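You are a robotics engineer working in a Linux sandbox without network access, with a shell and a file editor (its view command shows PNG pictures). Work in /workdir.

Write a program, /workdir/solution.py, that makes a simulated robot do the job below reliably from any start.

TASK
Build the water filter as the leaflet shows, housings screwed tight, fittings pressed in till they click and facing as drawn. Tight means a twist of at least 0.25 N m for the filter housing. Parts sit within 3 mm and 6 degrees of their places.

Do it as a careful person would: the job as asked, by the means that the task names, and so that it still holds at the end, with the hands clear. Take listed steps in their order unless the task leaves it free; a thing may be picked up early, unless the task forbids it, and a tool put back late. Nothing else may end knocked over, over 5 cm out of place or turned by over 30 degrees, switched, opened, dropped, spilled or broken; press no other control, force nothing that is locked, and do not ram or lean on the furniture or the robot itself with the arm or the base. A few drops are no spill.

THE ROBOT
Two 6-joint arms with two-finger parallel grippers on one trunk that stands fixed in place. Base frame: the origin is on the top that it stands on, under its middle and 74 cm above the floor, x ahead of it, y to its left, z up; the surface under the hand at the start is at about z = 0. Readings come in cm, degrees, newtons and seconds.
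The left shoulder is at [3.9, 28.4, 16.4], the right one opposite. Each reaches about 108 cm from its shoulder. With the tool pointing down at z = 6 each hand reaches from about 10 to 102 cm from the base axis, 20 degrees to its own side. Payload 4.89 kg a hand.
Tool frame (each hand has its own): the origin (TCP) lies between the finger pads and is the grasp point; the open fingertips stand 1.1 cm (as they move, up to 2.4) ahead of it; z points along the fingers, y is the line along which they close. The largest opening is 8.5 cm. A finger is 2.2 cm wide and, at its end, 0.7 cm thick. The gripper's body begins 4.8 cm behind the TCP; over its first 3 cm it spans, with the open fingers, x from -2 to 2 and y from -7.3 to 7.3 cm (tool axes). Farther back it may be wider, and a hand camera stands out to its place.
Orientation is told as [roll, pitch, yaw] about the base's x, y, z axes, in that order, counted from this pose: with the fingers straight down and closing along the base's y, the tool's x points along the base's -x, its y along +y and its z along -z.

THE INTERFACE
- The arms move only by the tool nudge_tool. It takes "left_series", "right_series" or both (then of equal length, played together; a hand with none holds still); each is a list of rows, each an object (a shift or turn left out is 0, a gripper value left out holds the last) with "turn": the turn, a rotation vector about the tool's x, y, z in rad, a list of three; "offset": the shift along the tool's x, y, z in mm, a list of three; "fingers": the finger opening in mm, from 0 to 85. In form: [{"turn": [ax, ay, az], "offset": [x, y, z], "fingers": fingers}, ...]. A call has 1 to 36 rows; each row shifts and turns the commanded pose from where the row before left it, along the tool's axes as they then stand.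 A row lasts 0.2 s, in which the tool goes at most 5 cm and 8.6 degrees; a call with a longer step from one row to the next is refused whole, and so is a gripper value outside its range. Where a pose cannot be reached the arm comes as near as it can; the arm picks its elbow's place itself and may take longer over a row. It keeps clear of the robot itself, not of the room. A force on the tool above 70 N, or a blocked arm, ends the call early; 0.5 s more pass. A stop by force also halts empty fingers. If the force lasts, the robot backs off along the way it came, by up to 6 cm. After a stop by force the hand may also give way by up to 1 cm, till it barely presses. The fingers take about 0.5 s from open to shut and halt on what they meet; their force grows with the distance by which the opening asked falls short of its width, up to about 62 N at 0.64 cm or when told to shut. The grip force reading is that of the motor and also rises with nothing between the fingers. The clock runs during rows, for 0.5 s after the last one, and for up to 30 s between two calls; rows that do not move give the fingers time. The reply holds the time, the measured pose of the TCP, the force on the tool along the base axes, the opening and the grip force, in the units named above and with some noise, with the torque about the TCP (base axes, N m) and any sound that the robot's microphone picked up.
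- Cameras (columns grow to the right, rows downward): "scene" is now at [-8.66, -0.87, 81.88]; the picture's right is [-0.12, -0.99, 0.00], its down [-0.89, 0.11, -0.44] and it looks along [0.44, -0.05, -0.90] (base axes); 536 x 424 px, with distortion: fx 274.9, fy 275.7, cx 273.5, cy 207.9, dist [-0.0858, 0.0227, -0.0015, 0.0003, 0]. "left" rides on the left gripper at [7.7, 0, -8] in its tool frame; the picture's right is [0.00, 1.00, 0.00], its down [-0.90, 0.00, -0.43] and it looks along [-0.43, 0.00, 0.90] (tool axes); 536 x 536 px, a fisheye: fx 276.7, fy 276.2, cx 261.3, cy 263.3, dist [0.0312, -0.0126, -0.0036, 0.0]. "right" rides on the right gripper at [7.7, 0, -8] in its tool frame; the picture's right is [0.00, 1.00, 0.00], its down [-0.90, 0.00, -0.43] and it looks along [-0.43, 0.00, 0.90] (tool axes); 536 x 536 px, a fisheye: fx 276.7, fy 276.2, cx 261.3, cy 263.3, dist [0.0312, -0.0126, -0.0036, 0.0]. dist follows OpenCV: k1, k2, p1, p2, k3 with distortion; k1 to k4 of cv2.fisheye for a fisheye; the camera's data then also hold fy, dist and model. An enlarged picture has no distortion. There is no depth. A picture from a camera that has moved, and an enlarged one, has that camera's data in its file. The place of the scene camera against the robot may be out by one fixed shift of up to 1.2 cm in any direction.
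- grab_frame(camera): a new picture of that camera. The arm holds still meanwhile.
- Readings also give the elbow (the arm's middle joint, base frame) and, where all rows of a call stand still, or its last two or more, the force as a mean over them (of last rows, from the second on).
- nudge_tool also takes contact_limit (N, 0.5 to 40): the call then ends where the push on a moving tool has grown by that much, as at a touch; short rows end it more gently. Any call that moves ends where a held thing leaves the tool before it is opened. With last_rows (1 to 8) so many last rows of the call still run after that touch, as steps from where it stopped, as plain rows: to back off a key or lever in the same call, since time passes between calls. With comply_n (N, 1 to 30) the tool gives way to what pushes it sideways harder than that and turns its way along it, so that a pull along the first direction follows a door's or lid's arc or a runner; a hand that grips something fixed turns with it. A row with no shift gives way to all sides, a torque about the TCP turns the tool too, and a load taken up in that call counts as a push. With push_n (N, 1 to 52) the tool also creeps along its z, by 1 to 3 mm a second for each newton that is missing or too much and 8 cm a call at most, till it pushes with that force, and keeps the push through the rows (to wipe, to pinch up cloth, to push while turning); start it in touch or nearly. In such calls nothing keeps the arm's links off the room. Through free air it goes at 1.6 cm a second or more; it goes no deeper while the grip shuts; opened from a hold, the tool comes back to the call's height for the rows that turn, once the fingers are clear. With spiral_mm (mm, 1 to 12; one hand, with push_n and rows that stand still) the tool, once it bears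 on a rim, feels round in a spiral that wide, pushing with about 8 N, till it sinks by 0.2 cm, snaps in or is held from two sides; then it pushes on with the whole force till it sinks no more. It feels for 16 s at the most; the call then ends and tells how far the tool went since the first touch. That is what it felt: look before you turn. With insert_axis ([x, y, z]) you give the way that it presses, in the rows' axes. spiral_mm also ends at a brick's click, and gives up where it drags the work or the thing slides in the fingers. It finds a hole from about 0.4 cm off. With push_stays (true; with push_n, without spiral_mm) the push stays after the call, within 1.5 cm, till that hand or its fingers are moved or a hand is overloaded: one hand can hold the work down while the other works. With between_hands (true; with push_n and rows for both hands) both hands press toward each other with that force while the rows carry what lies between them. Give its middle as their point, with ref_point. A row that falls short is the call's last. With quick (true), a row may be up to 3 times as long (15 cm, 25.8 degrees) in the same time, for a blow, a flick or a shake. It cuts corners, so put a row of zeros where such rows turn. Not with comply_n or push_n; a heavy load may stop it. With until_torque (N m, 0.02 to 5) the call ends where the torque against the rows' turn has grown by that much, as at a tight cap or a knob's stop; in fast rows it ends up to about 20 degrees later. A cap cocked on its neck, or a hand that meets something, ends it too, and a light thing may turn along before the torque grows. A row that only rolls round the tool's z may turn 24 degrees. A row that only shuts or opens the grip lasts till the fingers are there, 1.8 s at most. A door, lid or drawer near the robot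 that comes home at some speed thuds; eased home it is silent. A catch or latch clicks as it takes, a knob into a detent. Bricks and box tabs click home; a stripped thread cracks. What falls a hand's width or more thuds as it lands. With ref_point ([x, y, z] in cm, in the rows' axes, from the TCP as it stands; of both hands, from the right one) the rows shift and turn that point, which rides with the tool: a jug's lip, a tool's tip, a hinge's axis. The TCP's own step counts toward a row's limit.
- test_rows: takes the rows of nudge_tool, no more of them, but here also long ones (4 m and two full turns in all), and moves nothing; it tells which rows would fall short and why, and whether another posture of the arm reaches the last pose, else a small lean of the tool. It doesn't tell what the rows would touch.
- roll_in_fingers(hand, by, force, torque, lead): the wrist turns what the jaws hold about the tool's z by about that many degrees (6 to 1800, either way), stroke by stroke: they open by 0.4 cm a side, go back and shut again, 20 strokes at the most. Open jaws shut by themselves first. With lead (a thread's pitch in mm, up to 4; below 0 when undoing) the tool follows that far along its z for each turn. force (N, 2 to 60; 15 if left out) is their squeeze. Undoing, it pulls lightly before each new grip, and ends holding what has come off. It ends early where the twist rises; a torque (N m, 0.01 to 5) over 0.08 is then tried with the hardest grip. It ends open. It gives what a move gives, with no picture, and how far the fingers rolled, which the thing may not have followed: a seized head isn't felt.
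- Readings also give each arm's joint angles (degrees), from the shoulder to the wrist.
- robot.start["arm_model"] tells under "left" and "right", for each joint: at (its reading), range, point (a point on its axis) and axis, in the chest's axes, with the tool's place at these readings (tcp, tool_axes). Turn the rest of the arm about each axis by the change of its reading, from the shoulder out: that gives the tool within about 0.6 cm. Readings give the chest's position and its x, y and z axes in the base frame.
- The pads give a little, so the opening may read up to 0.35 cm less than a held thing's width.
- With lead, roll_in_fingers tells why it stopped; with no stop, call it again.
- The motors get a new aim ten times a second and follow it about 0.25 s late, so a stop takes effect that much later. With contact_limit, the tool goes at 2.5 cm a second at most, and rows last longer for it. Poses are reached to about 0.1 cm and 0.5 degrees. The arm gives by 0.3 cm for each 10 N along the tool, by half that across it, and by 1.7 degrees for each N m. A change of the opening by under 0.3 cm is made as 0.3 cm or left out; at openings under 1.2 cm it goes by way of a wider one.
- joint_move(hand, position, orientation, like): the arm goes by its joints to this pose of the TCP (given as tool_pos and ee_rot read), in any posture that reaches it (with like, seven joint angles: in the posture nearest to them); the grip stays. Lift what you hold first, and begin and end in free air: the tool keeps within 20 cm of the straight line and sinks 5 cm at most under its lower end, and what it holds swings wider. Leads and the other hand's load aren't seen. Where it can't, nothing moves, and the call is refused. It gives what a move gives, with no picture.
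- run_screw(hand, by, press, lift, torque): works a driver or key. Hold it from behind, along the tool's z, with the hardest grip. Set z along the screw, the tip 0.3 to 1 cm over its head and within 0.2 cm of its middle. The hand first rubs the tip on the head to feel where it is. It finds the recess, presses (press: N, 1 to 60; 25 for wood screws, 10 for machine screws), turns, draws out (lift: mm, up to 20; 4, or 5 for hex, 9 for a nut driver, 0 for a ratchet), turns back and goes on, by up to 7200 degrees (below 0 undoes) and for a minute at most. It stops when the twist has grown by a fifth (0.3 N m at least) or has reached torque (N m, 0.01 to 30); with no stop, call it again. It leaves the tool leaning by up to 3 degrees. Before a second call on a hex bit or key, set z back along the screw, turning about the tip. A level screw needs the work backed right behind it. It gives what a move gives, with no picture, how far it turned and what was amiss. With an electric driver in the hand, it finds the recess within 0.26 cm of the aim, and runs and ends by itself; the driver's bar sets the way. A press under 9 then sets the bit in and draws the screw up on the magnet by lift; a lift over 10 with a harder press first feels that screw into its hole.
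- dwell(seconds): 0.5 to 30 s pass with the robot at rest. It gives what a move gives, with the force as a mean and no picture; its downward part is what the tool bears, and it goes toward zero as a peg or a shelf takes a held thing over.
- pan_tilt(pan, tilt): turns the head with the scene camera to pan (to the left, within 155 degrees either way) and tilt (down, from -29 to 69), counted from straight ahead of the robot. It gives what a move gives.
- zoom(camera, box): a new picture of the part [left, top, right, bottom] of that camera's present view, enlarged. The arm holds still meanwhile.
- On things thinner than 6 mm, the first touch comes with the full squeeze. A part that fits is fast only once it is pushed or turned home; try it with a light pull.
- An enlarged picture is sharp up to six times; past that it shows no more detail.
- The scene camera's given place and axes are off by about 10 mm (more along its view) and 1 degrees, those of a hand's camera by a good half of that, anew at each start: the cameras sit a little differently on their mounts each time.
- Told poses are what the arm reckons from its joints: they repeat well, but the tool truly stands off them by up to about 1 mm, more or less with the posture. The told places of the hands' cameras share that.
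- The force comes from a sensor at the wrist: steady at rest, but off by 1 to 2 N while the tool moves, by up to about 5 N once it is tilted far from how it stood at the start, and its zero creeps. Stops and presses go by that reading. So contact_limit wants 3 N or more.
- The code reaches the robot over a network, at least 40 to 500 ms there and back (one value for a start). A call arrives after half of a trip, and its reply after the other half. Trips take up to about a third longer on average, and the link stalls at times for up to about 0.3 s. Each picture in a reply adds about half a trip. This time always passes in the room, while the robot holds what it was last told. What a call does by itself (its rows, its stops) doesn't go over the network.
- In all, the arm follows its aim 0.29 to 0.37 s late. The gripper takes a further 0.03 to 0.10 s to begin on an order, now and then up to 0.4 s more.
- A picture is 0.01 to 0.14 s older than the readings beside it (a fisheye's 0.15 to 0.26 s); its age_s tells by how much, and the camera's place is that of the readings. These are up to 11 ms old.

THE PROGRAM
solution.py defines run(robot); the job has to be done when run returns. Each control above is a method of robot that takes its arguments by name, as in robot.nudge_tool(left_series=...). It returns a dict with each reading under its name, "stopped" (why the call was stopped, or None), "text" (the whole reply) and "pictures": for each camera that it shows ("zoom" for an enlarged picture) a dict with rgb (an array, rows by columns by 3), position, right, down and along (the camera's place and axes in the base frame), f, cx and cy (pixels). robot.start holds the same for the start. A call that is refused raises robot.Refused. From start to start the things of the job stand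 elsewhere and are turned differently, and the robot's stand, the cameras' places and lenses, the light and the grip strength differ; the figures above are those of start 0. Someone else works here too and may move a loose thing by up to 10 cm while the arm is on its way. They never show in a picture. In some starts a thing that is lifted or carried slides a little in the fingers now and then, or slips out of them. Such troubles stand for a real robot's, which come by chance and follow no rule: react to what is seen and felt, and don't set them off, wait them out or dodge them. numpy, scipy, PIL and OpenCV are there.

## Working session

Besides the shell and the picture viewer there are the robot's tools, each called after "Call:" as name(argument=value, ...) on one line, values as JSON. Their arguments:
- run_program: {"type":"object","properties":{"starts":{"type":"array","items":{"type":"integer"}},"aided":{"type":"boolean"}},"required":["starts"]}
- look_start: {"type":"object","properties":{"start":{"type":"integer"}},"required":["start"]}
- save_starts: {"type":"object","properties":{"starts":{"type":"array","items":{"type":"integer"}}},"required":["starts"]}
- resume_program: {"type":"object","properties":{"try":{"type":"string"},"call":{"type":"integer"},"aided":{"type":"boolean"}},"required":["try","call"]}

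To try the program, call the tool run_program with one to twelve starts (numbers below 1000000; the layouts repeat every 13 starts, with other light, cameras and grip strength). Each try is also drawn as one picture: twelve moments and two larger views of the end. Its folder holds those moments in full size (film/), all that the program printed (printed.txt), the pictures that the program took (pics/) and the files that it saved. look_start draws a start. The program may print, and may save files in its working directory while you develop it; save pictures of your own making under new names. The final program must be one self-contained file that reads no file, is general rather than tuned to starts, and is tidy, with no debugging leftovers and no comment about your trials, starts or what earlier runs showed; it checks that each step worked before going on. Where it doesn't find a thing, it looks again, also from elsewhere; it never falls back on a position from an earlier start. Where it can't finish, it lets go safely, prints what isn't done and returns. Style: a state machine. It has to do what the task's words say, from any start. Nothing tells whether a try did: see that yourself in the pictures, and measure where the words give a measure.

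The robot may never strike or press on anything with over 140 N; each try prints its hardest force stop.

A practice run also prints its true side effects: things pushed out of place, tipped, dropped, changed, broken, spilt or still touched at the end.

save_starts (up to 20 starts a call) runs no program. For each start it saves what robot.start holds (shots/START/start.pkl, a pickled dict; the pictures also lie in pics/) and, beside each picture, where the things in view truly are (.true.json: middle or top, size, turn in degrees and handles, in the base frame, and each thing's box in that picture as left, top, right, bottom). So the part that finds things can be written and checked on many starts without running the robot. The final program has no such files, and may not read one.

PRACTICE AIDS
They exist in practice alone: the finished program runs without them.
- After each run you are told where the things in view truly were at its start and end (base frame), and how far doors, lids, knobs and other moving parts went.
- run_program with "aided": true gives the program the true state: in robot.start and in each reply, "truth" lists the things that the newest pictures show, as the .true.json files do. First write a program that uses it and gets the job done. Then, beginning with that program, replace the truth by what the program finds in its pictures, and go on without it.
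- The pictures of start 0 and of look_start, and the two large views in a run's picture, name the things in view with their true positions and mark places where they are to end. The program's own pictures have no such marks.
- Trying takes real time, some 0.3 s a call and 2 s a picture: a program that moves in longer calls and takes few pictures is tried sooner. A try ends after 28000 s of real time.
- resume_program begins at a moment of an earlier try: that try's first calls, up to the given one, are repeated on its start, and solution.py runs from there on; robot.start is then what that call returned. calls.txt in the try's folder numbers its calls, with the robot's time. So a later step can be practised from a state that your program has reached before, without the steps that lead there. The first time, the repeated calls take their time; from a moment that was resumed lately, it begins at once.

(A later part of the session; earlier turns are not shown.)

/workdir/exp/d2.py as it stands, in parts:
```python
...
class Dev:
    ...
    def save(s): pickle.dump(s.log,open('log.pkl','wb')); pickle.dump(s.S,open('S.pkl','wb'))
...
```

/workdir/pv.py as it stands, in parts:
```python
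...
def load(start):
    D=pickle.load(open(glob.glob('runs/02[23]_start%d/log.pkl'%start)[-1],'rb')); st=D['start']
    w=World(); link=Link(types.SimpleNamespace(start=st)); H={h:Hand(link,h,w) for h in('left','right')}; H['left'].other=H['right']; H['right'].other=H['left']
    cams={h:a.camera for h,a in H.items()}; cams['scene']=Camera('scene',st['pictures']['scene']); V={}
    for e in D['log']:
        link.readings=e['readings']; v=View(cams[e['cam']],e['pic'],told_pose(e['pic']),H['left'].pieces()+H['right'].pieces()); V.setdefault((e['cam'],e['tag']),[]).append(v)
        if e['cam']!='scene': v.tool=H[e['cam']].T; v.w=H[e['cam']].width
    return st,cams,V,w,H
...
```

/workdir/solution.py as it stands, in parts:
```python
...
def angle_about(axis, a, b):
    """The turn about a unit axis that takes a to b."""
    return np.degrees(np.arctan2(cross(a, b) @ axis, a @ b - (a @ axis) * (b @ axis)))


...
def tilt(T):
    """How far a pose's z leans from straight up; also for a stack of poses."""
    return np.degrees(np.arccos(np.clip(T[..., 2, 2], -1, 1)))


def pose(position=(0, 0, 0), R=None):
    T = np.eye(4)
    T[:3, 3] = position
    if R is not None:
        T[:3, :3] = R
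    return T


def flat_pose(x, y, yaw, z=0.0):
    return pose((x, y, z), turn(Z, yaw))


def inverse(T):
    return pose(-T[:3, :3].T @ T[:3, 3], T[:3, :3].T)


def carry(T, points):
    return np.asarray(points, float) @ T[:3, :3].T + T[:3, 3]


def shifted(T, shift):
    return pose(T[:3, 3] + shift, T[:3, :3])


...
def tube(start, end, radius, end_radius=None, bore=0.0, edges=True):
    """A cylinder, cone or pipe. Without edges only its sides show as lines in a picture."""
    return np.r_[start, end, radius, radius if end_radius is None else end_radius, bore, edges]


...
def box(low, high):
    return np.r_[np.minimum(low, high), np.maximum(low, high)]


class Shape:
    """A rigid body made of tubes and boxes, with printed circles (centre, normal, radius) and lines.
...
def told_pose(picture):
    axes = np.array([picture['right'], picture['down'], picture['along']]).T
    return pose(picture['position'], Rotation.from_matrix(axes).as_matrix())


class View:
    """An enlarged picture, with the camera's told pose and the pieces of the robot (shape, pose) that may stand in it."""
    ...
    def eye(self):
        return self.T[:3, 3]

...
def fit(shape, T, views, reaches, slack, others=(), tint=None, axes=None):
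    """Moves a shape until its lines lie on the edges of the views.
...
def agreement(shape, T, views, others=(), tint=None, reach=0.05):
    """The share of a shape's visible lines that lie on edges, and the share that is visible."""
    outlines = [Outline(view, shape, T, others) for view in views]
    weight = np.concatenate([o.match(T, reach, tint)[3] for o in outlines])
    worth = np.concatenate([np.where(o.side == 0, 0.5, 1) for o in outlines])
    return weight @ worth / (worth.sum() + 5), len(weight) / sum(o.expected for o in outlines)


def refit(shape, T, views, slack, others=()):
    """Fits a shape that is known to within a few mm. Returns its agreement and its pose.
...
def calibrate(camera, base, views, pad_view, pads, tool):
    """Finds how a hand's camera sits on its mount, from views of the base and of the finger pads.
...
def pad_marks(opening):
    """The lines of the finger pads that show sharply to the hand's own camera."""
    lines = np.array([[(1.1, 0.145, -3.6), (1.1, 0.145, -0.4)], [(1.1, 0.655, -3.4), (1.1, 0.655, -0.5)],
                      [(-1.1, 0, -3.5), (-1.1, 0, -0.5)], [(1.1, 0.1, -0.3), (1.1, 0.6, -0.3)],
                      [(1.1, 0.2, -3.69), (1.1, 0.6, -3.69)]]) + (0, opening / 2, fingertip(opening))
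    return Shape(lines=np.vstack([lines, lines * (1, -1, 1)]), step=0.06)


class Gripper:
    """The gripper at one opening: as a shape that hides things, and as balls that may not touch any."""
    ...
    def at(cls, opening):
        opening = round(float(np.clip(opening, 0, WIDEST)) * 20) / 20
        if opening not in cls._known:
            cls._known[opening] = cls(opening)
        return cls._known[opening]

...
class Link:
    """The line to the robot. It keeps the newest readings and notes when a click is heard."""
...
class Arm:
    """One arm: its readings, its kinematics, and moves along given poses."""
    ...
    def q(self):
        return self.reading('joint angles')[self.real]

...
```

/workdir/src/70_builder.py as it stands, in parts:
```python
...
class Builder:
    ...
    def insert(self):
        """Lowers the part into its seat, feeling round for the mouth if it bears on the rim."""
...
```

```bash
cd /workdir; ls runs/048_start150 runs/048_start150/film; head -c 1500 runs/048_start150/calls.txt; echo; tail -n 5 runs/048_start150/calls.txt; python3 -c "
from PIL import Image
import glob
for f in sorted(glob.glob('runs/048_start150/film/*'))[-3:]+['runs/048_start150/film.png']: print(f, Image.open(f).size)"; ls runs/048_start150/pics | tail -5
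```

```text
runs/048_start150:
calls.txt
film
film.png
pics
printed.txt
solution.py

runs/048_start150/film:
00_0s.png
01_43s.png
02_116s.png
03_188s.png
04_291s.png
05_405s.png
06_625s.png
07_812s.png
08_1005s.png
09_1238s.png
10_1457s.png
11_1782s.png
1 0.1 s grab_frame
2 0.2 s zoom
3 1.2 s zoom
4 1.8 s zoom
5 2.4 s zoom
6 4.2 s nudge_tool
7 4.3 s test_rows
8 6.7 s nudge_tool
9 7.8 s nudge_tool
10 7.9 s test_rows
11 9.9 s nudge_tool
12 10.1 s test_rows
13 13.1 s nudge_tool
14 13.1 s zoom
15 13.4 s test_rows
16 19.9 s nudge_tool
17 19.9 s zoom
18 20.2 s test_rows
19 25.0 s nudge_tool
20 25.0 s zoom
21 25.2 s zoom
22 27.8 s test_rows
23 31.4 s nudge_tool
24 31.4 s zoom
25 31.7 s test_rows
26 34.0 s nudge_tool
27 34.1 s zoom
28 34.4 s test_rows
29 37.3 s nudge_tool
30 37.4 s zoom
31 39.3 s test_rows
32 43.0 s nudge_tool
33 43.2 s test_rows
34 46.4 s nudge_tool
35 46.5 s zoom
36 46.9 s test_rows
37 53.1 s nudge_tool
38 53.1 s zoom
39 53.4 s test_rows
40 57.4 s nudge_tool
41 57.5 s zoom
42 57.6 s zoom
43 60.0 s test_rows
44 64.6 s nudge_tool
45 64.7 s zoom
46 64.9 s test_rows
47 67.1 s nudge_tool
48 67.2 s zoom
49 67.5 s test_rows
50 70.4 s nudge_tool
51 70.5 s zoom
52 100.6 s test_rows
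53 105.6 s nudge_tool
54 105.8 s test_rows
55 108.8 s nudge_tool
56 108.8 s zoom
57 109.1 s test_rows
58 111.5 s nudge_tool
59 111.5 s zoom
60 114.0 s nudge_tool
61 114.2 s test_rows
62 115.5 s nudge_tool
63 119.0 s nudge_tool
64 119.1 s zoom
65 121.3 s nudge_tool
66 122.5 s nudge_tool
67 123.7 s nudge_tool
68 125.4 s nudge_tool
69 125.5 s zoom
70 125.7 s test_rows
71 127.3 s nudge_tool
72 132.6 s nudge_tool
73 132.7 s zoom
74 132.9 s zoom
75 134.2 s nudge_tool
76 135.6 s nudge_tool
77 135.7 s zoom
78 136.9 s nudge_tool
79 138.1 s nudge_tool
80 
1095 1773.5 s test_rows
1096 1776.3 s nudge_tool
1097 1776.4 s zoom
1098 1776.9 s test_rows
1099 1782.3 s nudge_tool
runs/048_start150/film/09_1238s.png (640, 400)
runs/048_start150/film/10_1457s.png (640, 400)
runs/048_start150/film/11_1782s.png (640, 400)
runs/048_start150/film.png (1280, 1000)
988_zoom.png
989_zoom.json
989_zoom.png
993_zoom.json
993_zoom.png
```

View /workdir/runs/048_start150/film.png

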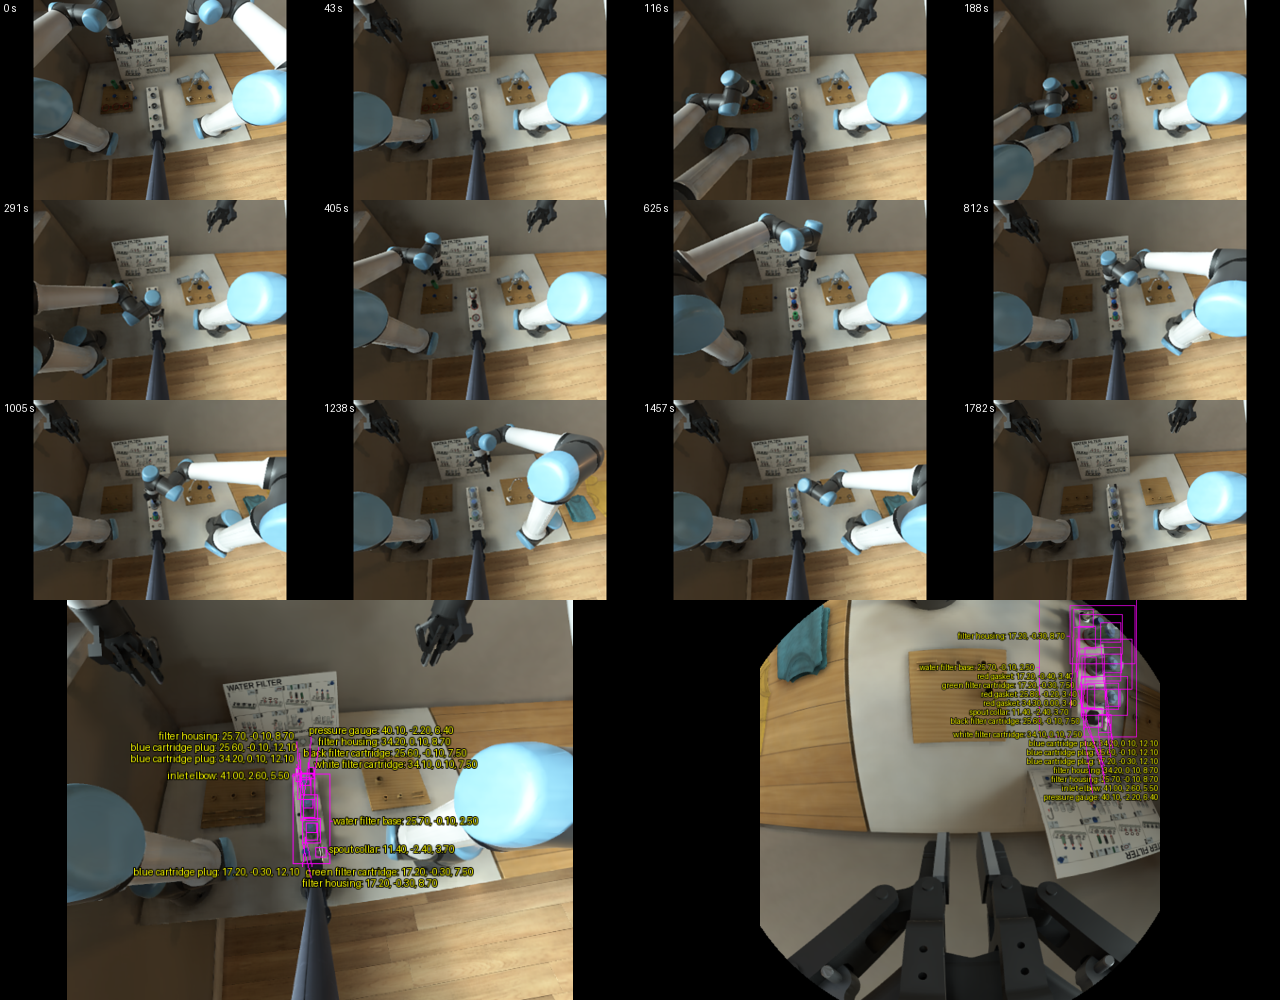

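```bash
cd /workdir && cat > endpics.py <<'E'
import sys,glob,os,re
from PIL import Image, ImageDraw
ds=sys.argv[1:]; S=400; C=4
tiles=[]
for d in ds:
    fs=sorted(glob.glob(d+'/pics/*_zoom.png'),key=lambda f:int(os.path.basename(f).split('_')[0]))
    im=Image.open(fs[-1]).convert('RGB'); im.thumbnail((S,S)); ImageDraw.Draw(im).text((4,4),d.split('start')[1]+' '+os.path.basename(fs[-1]),fill=(255,0,0)); tiles.append(im)
M=Image.new('RGB',(C*S,S*((len(tiles)+C-1)//C)))
for k,t in enumerate(tiles): M.paste(t,(k%C*S,k//C*S))
M.save('v/end048.png')
E
python3 endpics.py runs/048_start*; ls runs/048_start150/pics | wc -l; cat runs/048_start150/pics/993_zoom.json
```

```text
544
{"position": [47.86, 2.78, 17.41], "right": [0.0247, -0.9997, -0.0033], "down": [-0.8944, -0.0236, 0.4467], "along": [-0.4466, -0.0081, -0.8946], "f": 557.0, "cx": 237.7, "cy": 155.9, "age_s": 0.208}
```

View /workdir/v/end048.png

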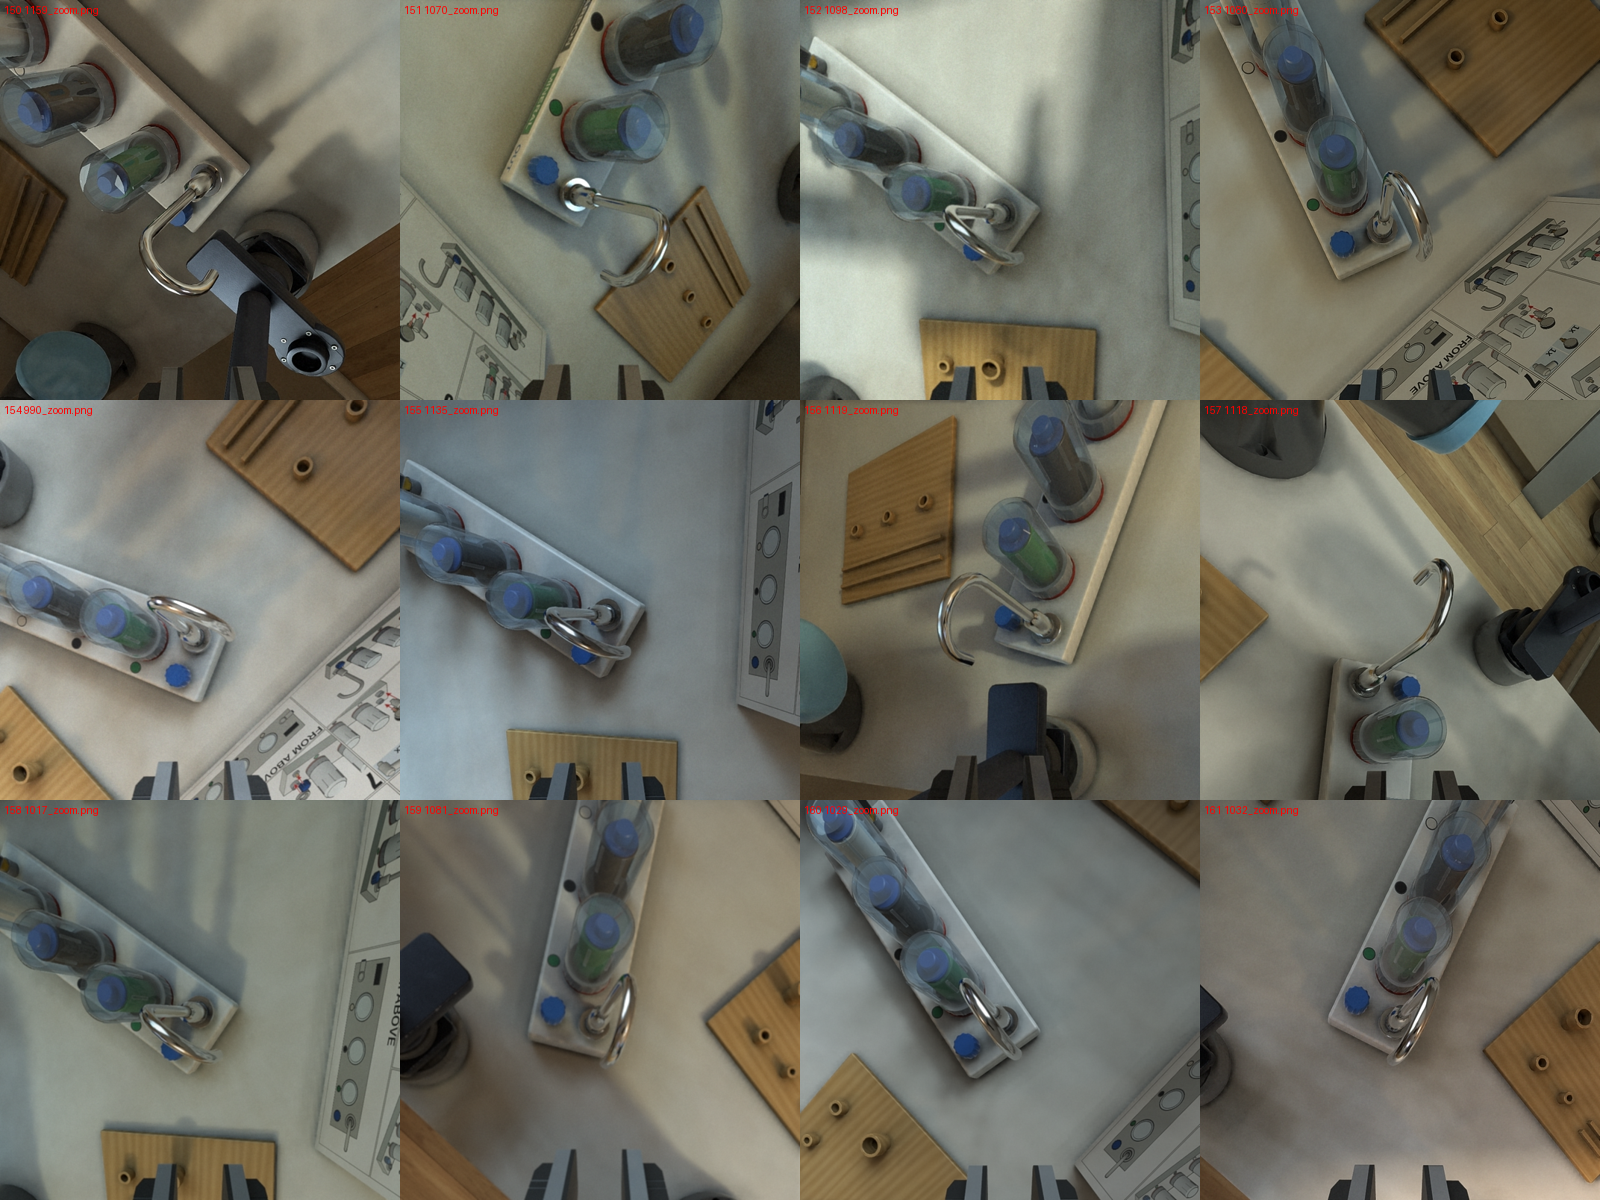

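```bash
cd /workdir && cat > check048.py <<'E'
import numpy as np, glob, os, json
from PIL import Image
import solution as S
# base x y yaw | gaskets | cartridges w b g | plugs | housings | collar | elbow x y yaw | gauge x y yaw
D={150:((25.7,-0.1,-179),[(17.2,-.4),(25.8,-.2),(34.3,0)],[(34.1,.1),(25.6,-.1),(17.2,-.3)],[(34.2,.1),(25.6,-.1),(17.2,-.3)],[(17.2,-.3),(34.2,.1),(25.7,-.1)],(11.4,-2.4),(41,2.6,-179),(40.1,-2.2,-179)),
151:((31.3,5.3,19),[(39.4,8.1),(31.3,5.3),(23.2,2.4)],[(23.2,2.5),(31.3,5.3),(39.3,8.1)],[(39.3,8),(31.3,5.3),(23.3,2.5)],[(39.3,8.1),(23.3,2.5),(31.3,5.3)],(44.1,11.9),(17.6,-2.1,19),(17,2.8,20)),
152:((26.2,-2.7,-38),[(32.8,-8),(26.2,-2.8),(19.5,2.5)],[(19.5,2.5),(26.2,-2.7),(32.8,-8)],[(19.5,2.5),(26.2,-2.7),(32.9,-8)],[(26.2,-2.7),(32.9,-8),(19.5,2.5)],(38.7,-9.9),(12.6,4.9,-38),(16.4,8,-38)),
153:((32,-1.7,-19),[(24,1.1),(32,-1.8),(40.1,-4.6)],[(24,1.2),(32,-1.7),(40,-4.5)],[(24,1.1),(31.9,-1.7),(39.9,-4.5)],[(32,-1.7),(24,1.1),(40,-4.6)],(46.1,-4.5),(16.7,1.1,-20),(19.3,5.3,-19)),
154:((24,-3.2,22),[(24,-3.1),(31.9,.1),(16.1,-6.5)],[(16.1,-6.4),(23.9,-3.2),(31.8,0)],[(24,-3.2),(31.8,0),(16.1,-6.4)],[(16.1,-6.4),(24,-3.2),(31.8,.1)],(36.4,4.2),(10.7,-11.3,24),(9.8,-6.4,22)),
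155:((29.2,5.7,-33),[(29.3,5.7),(22.1,10.4),(36.4,1.1)],[(22.1,10.4),(29.2,5.8),(36.4,1.1)],[(36.4,1.1),(22.1,10.3),(29.2,5.8)],[(22.1,10.4),(36.3,1.1),(29.2,5.7)],(42.3,-.4),(15.1,12.1,-33),(18.6,15.5,-33)),
156:((28.5,-3.2,160),[(20.5,-.4),(36.5,-6.1),(28.4,-3.3)],[(36.4,-6.1),(28.4,-3.1),(20.4,-.3)],[(20.5,-.3),(36.5,-6.1),(28.4,-3.2)],[(28.5,-3.2),(36.5,-6.1),(20.5,-.3)],(14.3,-.3),(43.7,-6.1,159),(41.1,-10.3,160)),
157:((31.5,-1.1,-142),[(24.8,-6.4),(31.7,-1.1),(38.3,4)],[(38.3,4.1),(31.5,-1.1),(24.8,-6.3)],[(38.3,4.1),(24.8,-6.3),(31.5,-1.1)],[(24.8,-6.3),(31.5,-1.1),(38.3,4.1)],(21.4,-11.4),(42.2,10.1,-143),(44.3,5.7,-143)),
158:((28,-1.4,-36),[(28,-1.4),(21.2,3.6),(34.8,-6.5)],[(21.2,3.6),(27.9,-1.4),(34.8,-6.4)],[(27.9,-1.3),(34.8,-6.4),(21.2,3.7)],[(34.8,-6.4),(28,-1.4),(21.1,3.6)],(40.7,-8.2),(14.2,5.7,-37),(17.9,9,-35)),
159:((25.3,-2.4,-147),[(18.2,-7.1),(25.3,-2.4),(32.5,2.2)],[(32.4,2.3),(25.3,-2.3),(18.2,-7)],[(25.3,-2.4),(32.3,2.3),(18.2,-7.1)],[(25.3,-2.4),(32.4,2.3),(18.2,-7.1)],(14.4,-11.9),(36.8,8,-147),(38.5,3.4,-147)),
160:((25.6,-7.5,-11),[(33.9,-9.3),(17.2,-5.9),(25.6,-7.6)],[(17.2,-5.9),(25.5,-7.5),(33.9,-9.2)],[(33.9,-9.2),(25.5,-7.5),(17.2,-5.9)],[(17.2,-5.9),(33.9,-9.2),(25.6,-7.5)],(40,-8.4),(10.1,-6.9,-12),(12,-2.4,-11)),
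161:((32.1,-5.9,-160),[(24.1,-8.9),(32.1,-5.9),(40.1,-3)],[(40,-3),(32,-5.9),(24.1,-8.8)],[(40,-3),(32,-6),(24,-8.9)],[(40,-3),(32.1,-5.9),(24.1,-8.9)],(19.3,-12.8),(45.6,1.6,-160),(46.3,-3.2,-159))}
class Cam: 
    fix=np.eye(4); white=np.array([150.,150,150])
for st,(b,g,c,p,h,col,el,ga) in D.items():
    B=S.flat_pose(*b); loc=lambda q:S.carry(S.inverse(B),(q[0],q[1],0))[:2]
    seats=np.array([(-8.5,0),(0,0),(8.5,0)])
    worst=lambda L:np.linalg.norm(np.array(sorted(map(tuple,map(loc,L))))-seats,axis=1).max()
    out='%d gask %.2f cart %.2f plug %.2f hous %.2f collar %.2f elbow %.2f/%+d gauge %.2f/%+d'%(st,worst(g),np.linalg.norm(np.array([loc(q) for q in c])-seats,axis=1).max(),worst(p),worst(h),np.linalg.norm(loc(col)-(14.3,2)),np.linalg.norm(loc(el)-(-15.34,-2.4)),el[2]-b[2],np.linalg.norm(loc(ga)-(-14.3,2.4)),ga[2]-b[2])
    fs=sorted(glob.glob('runs/048_start%d/pics/*_zoom.png'%st),key=lambda f:int(os.path.basename(f).split('_')[0]))[-2:]
    views=[]
    for f in fs:
        pic=json.load(open(f[:-3]+'json')); pic['rgb']=np.array(Image.open(f).convert('RGB'))
        v=S.View(Cam(),pic,S.told_pose(pic),[]); views.append(v)
    oth=lambda T:[(S.HOUSING,T@S.pose((x,0,3.68))) for x in (-8.5,0,8.5)]
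    v=views[-1]
    # place this picture's camera by the base and the housings at their true places
    ref=S.Shape([S.tube((x,0,3.68),(x,0,5.48),2.65) for x in (-8.5,0,8.5)]+[S.tube((x,0,5.48),(x,0,13.13),2.57,edges=False) for x in (-8.5,0,8.5)]+[S.tube((x,0,11.7),(x,0,12.0),1.49) for x in (-8.5,0,8.5)]+[S.tube((14.3,2,3.2),(14.3,2,4.15),1.65)],[S.box((-17,-4.8,0),(17,4.8,3.2))],[(np.array([x,-3.7,3.25]),S.Z,0.714) for x in (-8.5,0,8.5)],box_edges=True)
    best=None
    for dx in np.arange(-1.5,1.6,.5):
        for dy in np.arange(-1.5,1.6,.5):
            T=S.fit(ref,S.shifted(B,(dx,dy,0)),[v],[.3,.15,.08,.05],(1,1,.7,1,1,1)); a=S.agreement(ref,T,[v])[0]
            if best is None or a>best[0]: best=(a,T)
    T=best[1]
    home=T@S.flat_pose(14.3,2,0,3.4)
    r=max(((S.agreement(S.SPOUT,F,[v],oth(T))[0],F) for y in range(-9,10,3) for F in [S.fit(S.SPOUT,home@S.flat_pose(0,0,y),[v],[.25,.12,.06,.04],(.02,.02,.3,.5,.5,6),oth(T))]),key=lambda q:q[0])
    d=S.inverse(home)@r[1]
    kh=T@S.flat_pose(14.3,-2.7,0,3.84); K=S.fit(S.KNOB,kh,[v],[.2,.1,.05],(.3,.3,.05,1,1,0),oth(T)+[(S.SPOUT,r[1])],S.BLUE)
    print(out,'| ref %.2f spout fit %.2f dz %+.2f yaw %+.1f tilt %.1f knob off %.2f'%(best[0],r[0],d[2,3],np.degrees(np.arctan2(d[1,0],d[0,0])),S.tilt(d),np.linalg.norm((K-kh)[:3,3])))
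E
python3 check048.py
```

```text
150 gask 0.15 cart 0.11 plug 0.10 hous 0.05 collar 0.06 elbow 0.03/+0 gauge 0.08/+0 | ref 0.83 spout fit 0.85 dz -0.38 yaw -2.1 tilt 0.2 knob off 0.05
151 gask 0.15 cart 0.07 plug 0.08 hous 0.05 collar 0.09 elbow 0.14/+0 gauge 0.11/+1 | ref 0.77 spout fit 0.80 dz -0.22 yaw -0.8 tilt 0.2 knob off 0.04
152 gask 0.12 cart 0.12 plug 0.07 hous 0.07 collar 0.03 elbow 0.06/+0 gauge 0.01/+0 | ref 0.74 spout fit 0.63 dz +0.05 yaw -7.7 tilt 0.1 knob off 0.29
153 gask 0.15 cart 0.14 plug 0.14 hous 0.14 collar 0.08 elbow 0.08/-1 gauge 0.08/+0 | ref 0.90 spout fit 0.80 dz +0.13 yaw -0.4 tilt 0.0 knob off 0.02
154 gask 0.12 cart 0.10 plug 0.08 hous 0.14 collar 0.22 elbow 0.13/+2 gauge 0.08/+0 | ref 0.84 spout fit 0.70 dz -0.04 yaw +0.7 tilt 0.3 knob off 0.03
155 gask 0.10 cart 0.10 plug 0.10 hous 0.08 collar 0.02 elbow 0.09/+0 gauge 0.09/+0 | ref 0.79 spout fit 0.79 dz +0.04 yaw +1.1 tilt 0.4 knob off 0.13
156 gask 0.14 cart 0.14 plug 0.10 hous 0.01 collar 0.14 elbow 0.10/-1 gauge 0.05/+0 | ref 0.77 spout fit 0.80 dz -0.16 yaw +2.7 tilt 0.1 knob off 0.30
157 gask 0.20 cart 0.11 plug 0.11 hous 0.11 collar 0.10 elbow 0.16/-1 gauge 0.12/-1 | ref 0.78 spout fit 0.69 dz +0.18 yaw -4.6 tilt 0.2 knob off 0.17
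158 gask 0.13 cart 0.10 plug 0.14 hous 0.08 collar 0.05 elbow 0.03/-1 gauge 0.08/+1 | ref 0.80 spout fit 0.75 dz +0.23 yaw +1.8 tilt 0.2 knob off 0.11
159 gask 0.08 cart 0.10 plug 0.15 hous 0.08 collar 0.03 elbow 0.07/+0 gauge 0.10/+0 | ref 0.79 spout fit 0.67 dz +0.20 yaw -9.3 tilt 0.2 knob off 0.05
160 gask 0.18 cart 0.10 plug 0.10 hous 0.09 collar 0.14 elbow 0.03/-1 gauge 0.03/+0 | ref 0.84 spout fit 0.71 dz +0.11 yaw -0.7 tilt 0.1 knob off 0.08
161 gask 0.09 cart 0.10 plug 0.15 hous 0.09 collar 0.14 elbow 0.09/+0 gauge 0.09/+1 | ref 0.83 spout fit 0.77 dz +0.09 yaw +0.1 tilt 0.1 knob off 0.05
```

Call:
save_starts(starts=[150,151,152,153,154,155,156,157,158,159,160,161])

```text
shots/150: start.pkl, pics/000_scene.true.json, pics/000_right.true.json, pics/000_left.true.json
shots/151: start.pkl, pics/000_scene.true.json, pics/000_right.true.json, pics/000_left.true.json
shots/152: start.pkl, pics/000_scene.true.json, pics/000_right.true.json, pics/000_left.true.json
shots/153: start.pkl, pics/000_scene.true.json, pics/000_right.true.json, pics/000_left.true.json
shots/154: start.pkl, pics/000_scene.true.json, pics/000_right.true.json, pics/000_left.true.json
shots/155: start.pkl, pics/000_scene.true.json, pics/000_right.true.json, pics/000_left.true.json
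shots/156: start.pkl, pics/000_scene.true.json, pics/000_right.true.json, pics/000_left.true.json
shots/157: start.pkl, pics/000_scene.true.json, pics/000_right.true.json, pics/000_left.true.json
shots/158: start.pkl, pics/000_scene.true.json, pics/000_right.true.json, pics/000_left.true.json
shots/159: start.pkl, pics/000_scene.true.json, pics/000_right.true.json, pics/000_left.true.json
shots/160: start.pkl, pics/000_scene.true.json, pics/000_right.true.json, pics/000_left.true.json
shots/161: start.pkl, pics/000_scene.true.json, pics/000_right.true.json, pics/000_left.true.json
```

```bash
cd /workdir && for d in runs/047_start*; do echo "== $d"; awk '/inspect .* spout/{f=1} f' $d/log.txt | grep -i "true\|fit\|reading" | tail -n 2 | cut -c1-220; done; ls runs/048_start152/pics | sort -n | head -50 | tr '\n' ' '
```

```text
== runs/047_start130
      fit_base 0.62 d[ 0.17 -0.05] 
      follow_base True 0.63 [28.44 -3.36  0.  ] t0.0 y158 | true [28.4, -3.2] y159.0 
== runs/047_start131
      fit_base 0.76 d[-0.03 -0.1 ] 
      follow_base True 0.77 [31.72 -1.22  0.  ] t0.0 y-142 | true [31.8, -1.1] y-142.0 
== runs/047_start132
      fit_base 0.79 d[-0.04  0.02] 
      follow_base True 0.79 [27.67 -1.28 -0.01] t0.0 y-37 | true [27.7, -1.3] y-37.0 
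== runs/047_start133
      fit_base 0.76 d[ 0.02 -0.06] 
      follow_base True 0.77 [25.07 -2.18 -0.  ] t0.0 y-146 | true [25.1, -2.2] y-146.0 
== runs/047_start134
      fit_base 0.69 d[ 0.04 -0.18] 
      follow_base True 0.75 [25.6 -7.6 -0. ] t0.0 y-11 | true [25.6, -7.5] y-11.0 
== runs/047_start135
      fit_base 0.79 d[-0.09 -0.12] 
      follow_base True 0.76 [31.97 -5.84  0.01] t0.0 y-160 | true [32.0, -5.7] y-160.0 
== runs/047_start136
      fit_base 0.71 d[-0.01 -0.05] 
      follow_base True 0.70 [25.12 -6.36 -0.  ] t0.0 y161 | true [25.1, -6.3] y161.0 
== runs/047_start137
      fit_base 0.66 d[0.03 0.08] 
      follow_base True 0.68 [25.81 -0.1  -0.01] t0.0 y-179 | true [25.7, -0.1] y-179.0 
== runs/047_start138
      fit_base 0.79 d[ 0.02 -0.01] 
      follow_base True 0.80 [31.2   5.14 -0.  ] t0.0 y20 | true [31.2, 5.2] y20.0 
== runs/047_start139
      fit_base 0.66 d[0.02 0.11] 
      follow_base True 0.71 [26.11 -2.82 -0.01] t0.0 y-38 | true [26.1, -2.8] y-39.0 
== runs/047_start140
      fit_base 0.68 d[ 0.01 -0.16] 
      follow_base True 0.72 [32.03 -1.62  0.  ] t0.0 y-21 | true [31.9, -1.7] y-20.0 
== runs/047_start142
      fit_base 0.80 d[0.   0.05] 
      follow_base True 0.81 [29.23  5.73  0.01] t0.0 y-31 | true [29.3, 5.8] y-31.0 
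000_left.json 000_left.png 000_right.json 000_right.png 000_scene.json 000_scene.png 001_scene.json 001_scene.png 002_zoom.json 002_zoom.png 003_zoom.json 003_zoom.png 004_zoom.json 004_zoom.png 005_zoom.json 005_zoom.png 016_zoom.json 016_zoom.png 020_zoom.json 020_zoom.png 023_zoom.json 023_zoom.png 024_zoom.json 024_zoom.png 028_zoom.json 028_zoom.png 032_zoom.json 032_zoom.png 035_zoom.json 035_zoom.png 041_zoom.json 041_zoom.png 046_zoom.json 046_zoom.png 055_zoom.json 055_zoom.png 056_zoom.json 056_zoom.png 060_zoom.json 060_zoom.png 064_zoom.json 064_zoom.png 068_zoom.json 068_zoom.png 075_zoom.json 075_zoom.png 078_zoom.json 078_zoom.png 084_zoom.json 084_zoom.png 
```

```bash
cd /workdir && cp solution.py cache/final_048.py && cat > check048b.py <<'E'
import numpy as np, glob, os, json, pickle, sys
from PIL import Image
from multiprocessing import Pool
import solution as S
RUN=sys.argv[1]
def load(f):
    pic=json.load(open(f[:-3]+'json')); pic['rgb']=np.array(Image.open(f).convert('RGB')); return pic
def one(arg):
    st,b0,b1=arg
    start=pickle.load(open('shots/%d/start.pkl'%st,'rb'))
    class R: pass
    r=R(); r.start=start; link=S.Link(r); arms=[S.Arm(link,s) for s in ('left','right')]
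    fs=sorted(glob.glob('runs/%s_start%d/pics/*_zoom.png'%(RUN,st)),key=lambda f:int(os.path.basename(f).split('_')[0]))
    def view(arm,f,w=5):
        pic=load(f); told=S.told_pose(pic); return S.View(arm.camera,pic,told,[(S.Gripper.at(w).shape,told@S.inverse(arm.mount))])
    res=[]
    for arm,k in zip(arms,(4,11)):
        vs=[view(arm,f) for f in fs[k:k+3]]; pad=view(arm,fs[k+3]); pad.robot_pieces=[]
        base,q=S.calibrate(arm.camera,S.flat_pose(*b0),vs,pad,S.pad_marks(5.0),pad.told@S.inverse(arm.mount))
        vs=[view(arm,f,1.7) for f in fs[-2:]]
        B=S.flat_pose(*b1)
        oth=lambda T:[(S.HOUSING,T@S.pose((x,0,3.68))) for x in (-8.5,0,8.5)]+[(S.COLLAR,T@S.pose((14.3,2,3.2)))]
        kn=lambda T:[(S.KNOB,T@S.pose((14.3,-2.7,3.84)))]
        sp=lambda T:[(S.SPOUT,T@S.pose((14.3,2,3.4)))]
        a,T=S.refit(S.BASE,B,vs,(.3,.3,0,0,0,1),oth(B)+kn(B)+sp(B))
        home=T@S.flat_pose(14.3,2,0,3.4)
        sc,F=max(((S.agreement(S.SPOUT,F,vs,oth(T))[0],F) for y in range(-9,10,3) for F in [S.fit(S.SPOUT,home@S.flat_pose(0,0,y),vs,[.25,.12,.06,.04],(.2,.2,.3,2,2,6),oth(T))]),key=lambda q:q[0])
        d=S.inverse(home)@F
        kh=kn(T)[0][1]; K=S.fit(S.KNOB,kh,vs,[.2,.1,.05],(.3,.3,.3,3,3,0),oth(T)+[(S.SPOUT,F)],S.BLUE)
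        res.append((a+sc,'%d %s cal %.2f base %.2f (yaw vs truth %+.1f) | spout fit %.2f off %.2f dz %+.2f yaw %+.1f tilt %.1f | knob off %.2f dz %+.2f'%(st,arm.side,q,a,S.angle_about(S.Z,B[:3,0],T[:3,0]),sc,np.hypot(*d[:2,3]),d[2,3],np.degrees(np.arctan2(d[1,0],d[0,0])),S.tilt(d),np.hypot(*(K-kh)[:2,3]),(K-kh)[2,3])))
    return max(res)[1]
A={'048':[(150,(25.7,-.1,-179),(25.7,-.1,-179)),(151,(31.3,5.3,19),(31.3,5.3,19)),(152,(26.2,-2.7,-38),(26.2,-2.7,-38)),(153,(32,-1.6,-20),(32,-1.7,-19)),(154,(23.9,-3.1,22),(24,-3.2,22)),(155,(29.3,5.9,-32),(29.2,5.7,-33)),(156,(28.4,-3.1,160),(28.5,-3.2,160)),(157,(31.8,-1.1,-142),(31.5,-1.1,-142)),(158,(28.1,-1.3,-36),(28,-1.4,-36)),(159,(25.4,-2.2,-146),(25.3,-2.4,-147)),(160,(25.6,-7.5,-11),(25.6,-7.5,-11)),(161,(32.2,-5.8,-160),(32.1,-5.9,-160))]}[RUN]
with Pool(3) as p:
    for l in p.imap(one,A): print(l,flush=True)
E
OMP_NUM_THREADS=1 python3 check048b.py 048
```

```text
150 right cal 0.84 base 0.65 (yaw vs truth -0.0) | spout fit 0.83 off 0.19 dz -0.04 yaw -0.7 tilt 1.3 | knob off 0.22 dz -0.15
151 right cal 0.81 base 0.80 (yaw vs truth +0.1) | spout fit 0.82 off 0.11 dz -0.09 yaw -0.4 tilt 0.3 | knob off 0.10 dz -0.09
152 right cal 0.80 base 0.64 (yaw vs truth -0.1) | spout fit 0.74 off 0.18 dz -0.00 yaw -0.2 tilt 0.2 | knob off 0.14 dz -0.19
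153 right cal 0.84 base 0.72 (yaw vs truth -0.0) | spout fit 0.83 off 0.18 dz +0.03 yaw +0.9 tilt 0.3 | knob off 0.20 dz +0.04
154 right cal 0.79 base 0.71 (yaw vs truth -0.1) | spout fit 0.74 off 0.10 dz -0.03 yaw -0.1 tilt 0.6 | knob off 0.16 dz -0.01
155 right cal 0.81 base 0.67 (yaw vs truth +0.5) | spout fit 0.81 off 0.22 dz +0.02 yaw +1.1 tilt 1.4 | knob off 0.15 dz -0.21
156 right cal 0.80 base 0.66 (yaw vs truth -0.7) | spout fit 0.82 off 0.21 dz +0.01 yaw +1.0 tilt 0.4 | knob off 0.20 dz -0.18
157 right cal 0.85 base 0.65 (yaw vs truth -0.3) | spout fit 0.71 off 0.19 dz -0.01 yaw -1.7 tilt 0.7 | knob off 0.09 dz +0.07
158 right cal 0.77 base 0.71 (yaw vs truth +0.2) | spout fit 0.79 off 0.05 dz -0.33 yaw +0.3 tilt 0.8 | knob off 0.08 dz -0.16
159 right cal 0.70 base 0.68 (yaw vs truth +0.1) | spout fit 0.74 off 0.16 dz -0.01 yaw +0.6 tilt 0.2 | knob off 0.03 dz -0.05
160 right cal 0.81 base 0.73 (yaw vs truth -0.0) | spout fit 0.76 off 0.17 dz -0.01 yaw +0.9 tilt 0.5 | knob off 0.04 dz -0.10
161 right cal 0.82 base 0.80 (yaw vs truth -0.1) | spout fit 0.84 off 0.12 dz +0.02 yaw +1.4 tilt 0.4 | knob off 0.15 dz -0.07
```

```bash
cd /workdir && python3 - <<'E'
import pickle,sys
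sys.path.insert(0,'.')
import re
print(open('exp/dev.py').read()[-3800:])
E
tail -n 2 runs/048_start152/calls.txt
```

```text
w') else '')
    return r

def run(robot):
    t0 = time.time(); state = 'overview'
    if robot.start['time_s'] > 0:
        folder, k = open('/workdir/resume.txt').read().split()
        first, now = pickle.load(open(folder + '/start.pkl', 'rb')), robot.start
        snap = pickle.load(open(folder + '/states.pkl', 'rb'))[int(k)]; state, snap = snap['next'], snap['after']
        pickle.dump(first, open('start.pkl', 'wb'))
        import types
        b = Builder(types.SimpleNamespace(start=first)); b.link.robot = robot; w = b.world; _S['n'] = snap['n']
        b.link.readings = robot.dwell(seconds=0.5); _S['n'] += 1
        w.base, w.leaflet, w.boards = snap['base'], snap['leaflet'], snap['boards']; w.set_room(); seats = b.todo; b.todo = seats[len(seats) - snap['todo']:]
        for name, T, score, seat, turned in snap['things']:
            t = Thing(KINDS[name], T, score); t.seat = None if seat is None else seats[seat]; t.turned = turned; w.things.append(t)
        b.thing = None if snap['thing'] is None else w.things[snap['thing']]
        for h in b.hands:
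            h.camera.fix, h.camera.white = snap['cams'][h.side]; h.aim = h.T
            if os.path.exists(folder + '/recal.pkl'): h.camera.fix = pickle.load(open(folder + '/recal.pkl', 'rb'))[h.side]
            if h.side == snap['hand']: b.hand = h
    else:
        pickle.dump(dict(robot.start), open('start.pkl', 'wb')); b = Builder(robot); _S['truth'] = robot.start.get('truth')
    _S['b'] = b; states = []; state = getattr(b, state); limits = dict(STOP_AT=None, MAX_TROUBLE=99, MAX_TIME=5400)
    limits.update(globals().get('DEV', {})); troubles = 0; b.link.clicked = limits.get('CLICKED', False)
    if limits.get('SHOVE'):
        real_plan, left = b.plan, [limits['SHOVE']]
        def plan():
            left[0] -= 1
            return None if left[0] >= 0 else real_plan()
        b.plan = plan
    if limits.get('DROP'):
        real_bring, drops = b.bring, [limits['DROP']]
        def bring():
            drops[0] -= 1
            if drops[0] < 0: return real_bring()
            b.set_down(); return b.sight
        b.bring = bring
    try:
        while state:
            name, before, c0 = state.__name__, snapshot(b), time.process_time(); _S['pics'] = []
            log('[%d] %s #%d t%.0f real%.0f %s' % (len(states), name, _S['n'], _S['t'], time.time() - t0, b.seat.name if b.todo else ''))
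            try:
                state = state()
            except Trouble as trouble:
                log('  !!! TROUBLE', trouble); troubles += 1
                state = b.recover
            finally:
                states.append(dict(name=name, before=before, after=snapshot(b), pics=_S['pics'], next=state and state.__name__))
                pickle.dump(states, open('states.pkl', 'wb'))
            if name == 'inspect' and b.thing and states[-1]['pics']: log('      seen %.2f %s off %s %s' % (b.thing.score, showT(b.thing.T), str((b.thing.T - b.world.base @ b.seat.T)[:3, 3].round(2)) + ' yawerr %.1f' % b.yaw_error(b.thing.T), versus(b.thing.kind, b.thing.T)))
            if name == 'overview': log('      base', showT(b.world.base), base_versus(b.world.base)) if b.world.base is not None else 0
            if (b.todo and name == 'accept' and b.seat.name == limits['STOP_AT']) or troubles > limits['MAX_TROUBLE'] or time.time() - t0 > limits['MAX_TIME']:
                log('STOP'); break
    except Exception:
        log(traceback.format_exc()); print(traceback.format_exc()[-600:])
    log('END todo', len(b.todo), 'troubles', troubles, 't%.0f real%.0f' % (_S['t'], time.time() - t0))
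    print('END todo', len(b.todo), 'troubles', troubles, 'real %.0f' % (time.time() - t0))

probe(Builder, 'touch', lambda r, b: 'slid %s' % (b.hand.firm_grip - inverse(b.move.grasp.G))[:3, 3].round(2))

1038 1717.8 s test_rows
1039 1721.9 s nudge_tool
```

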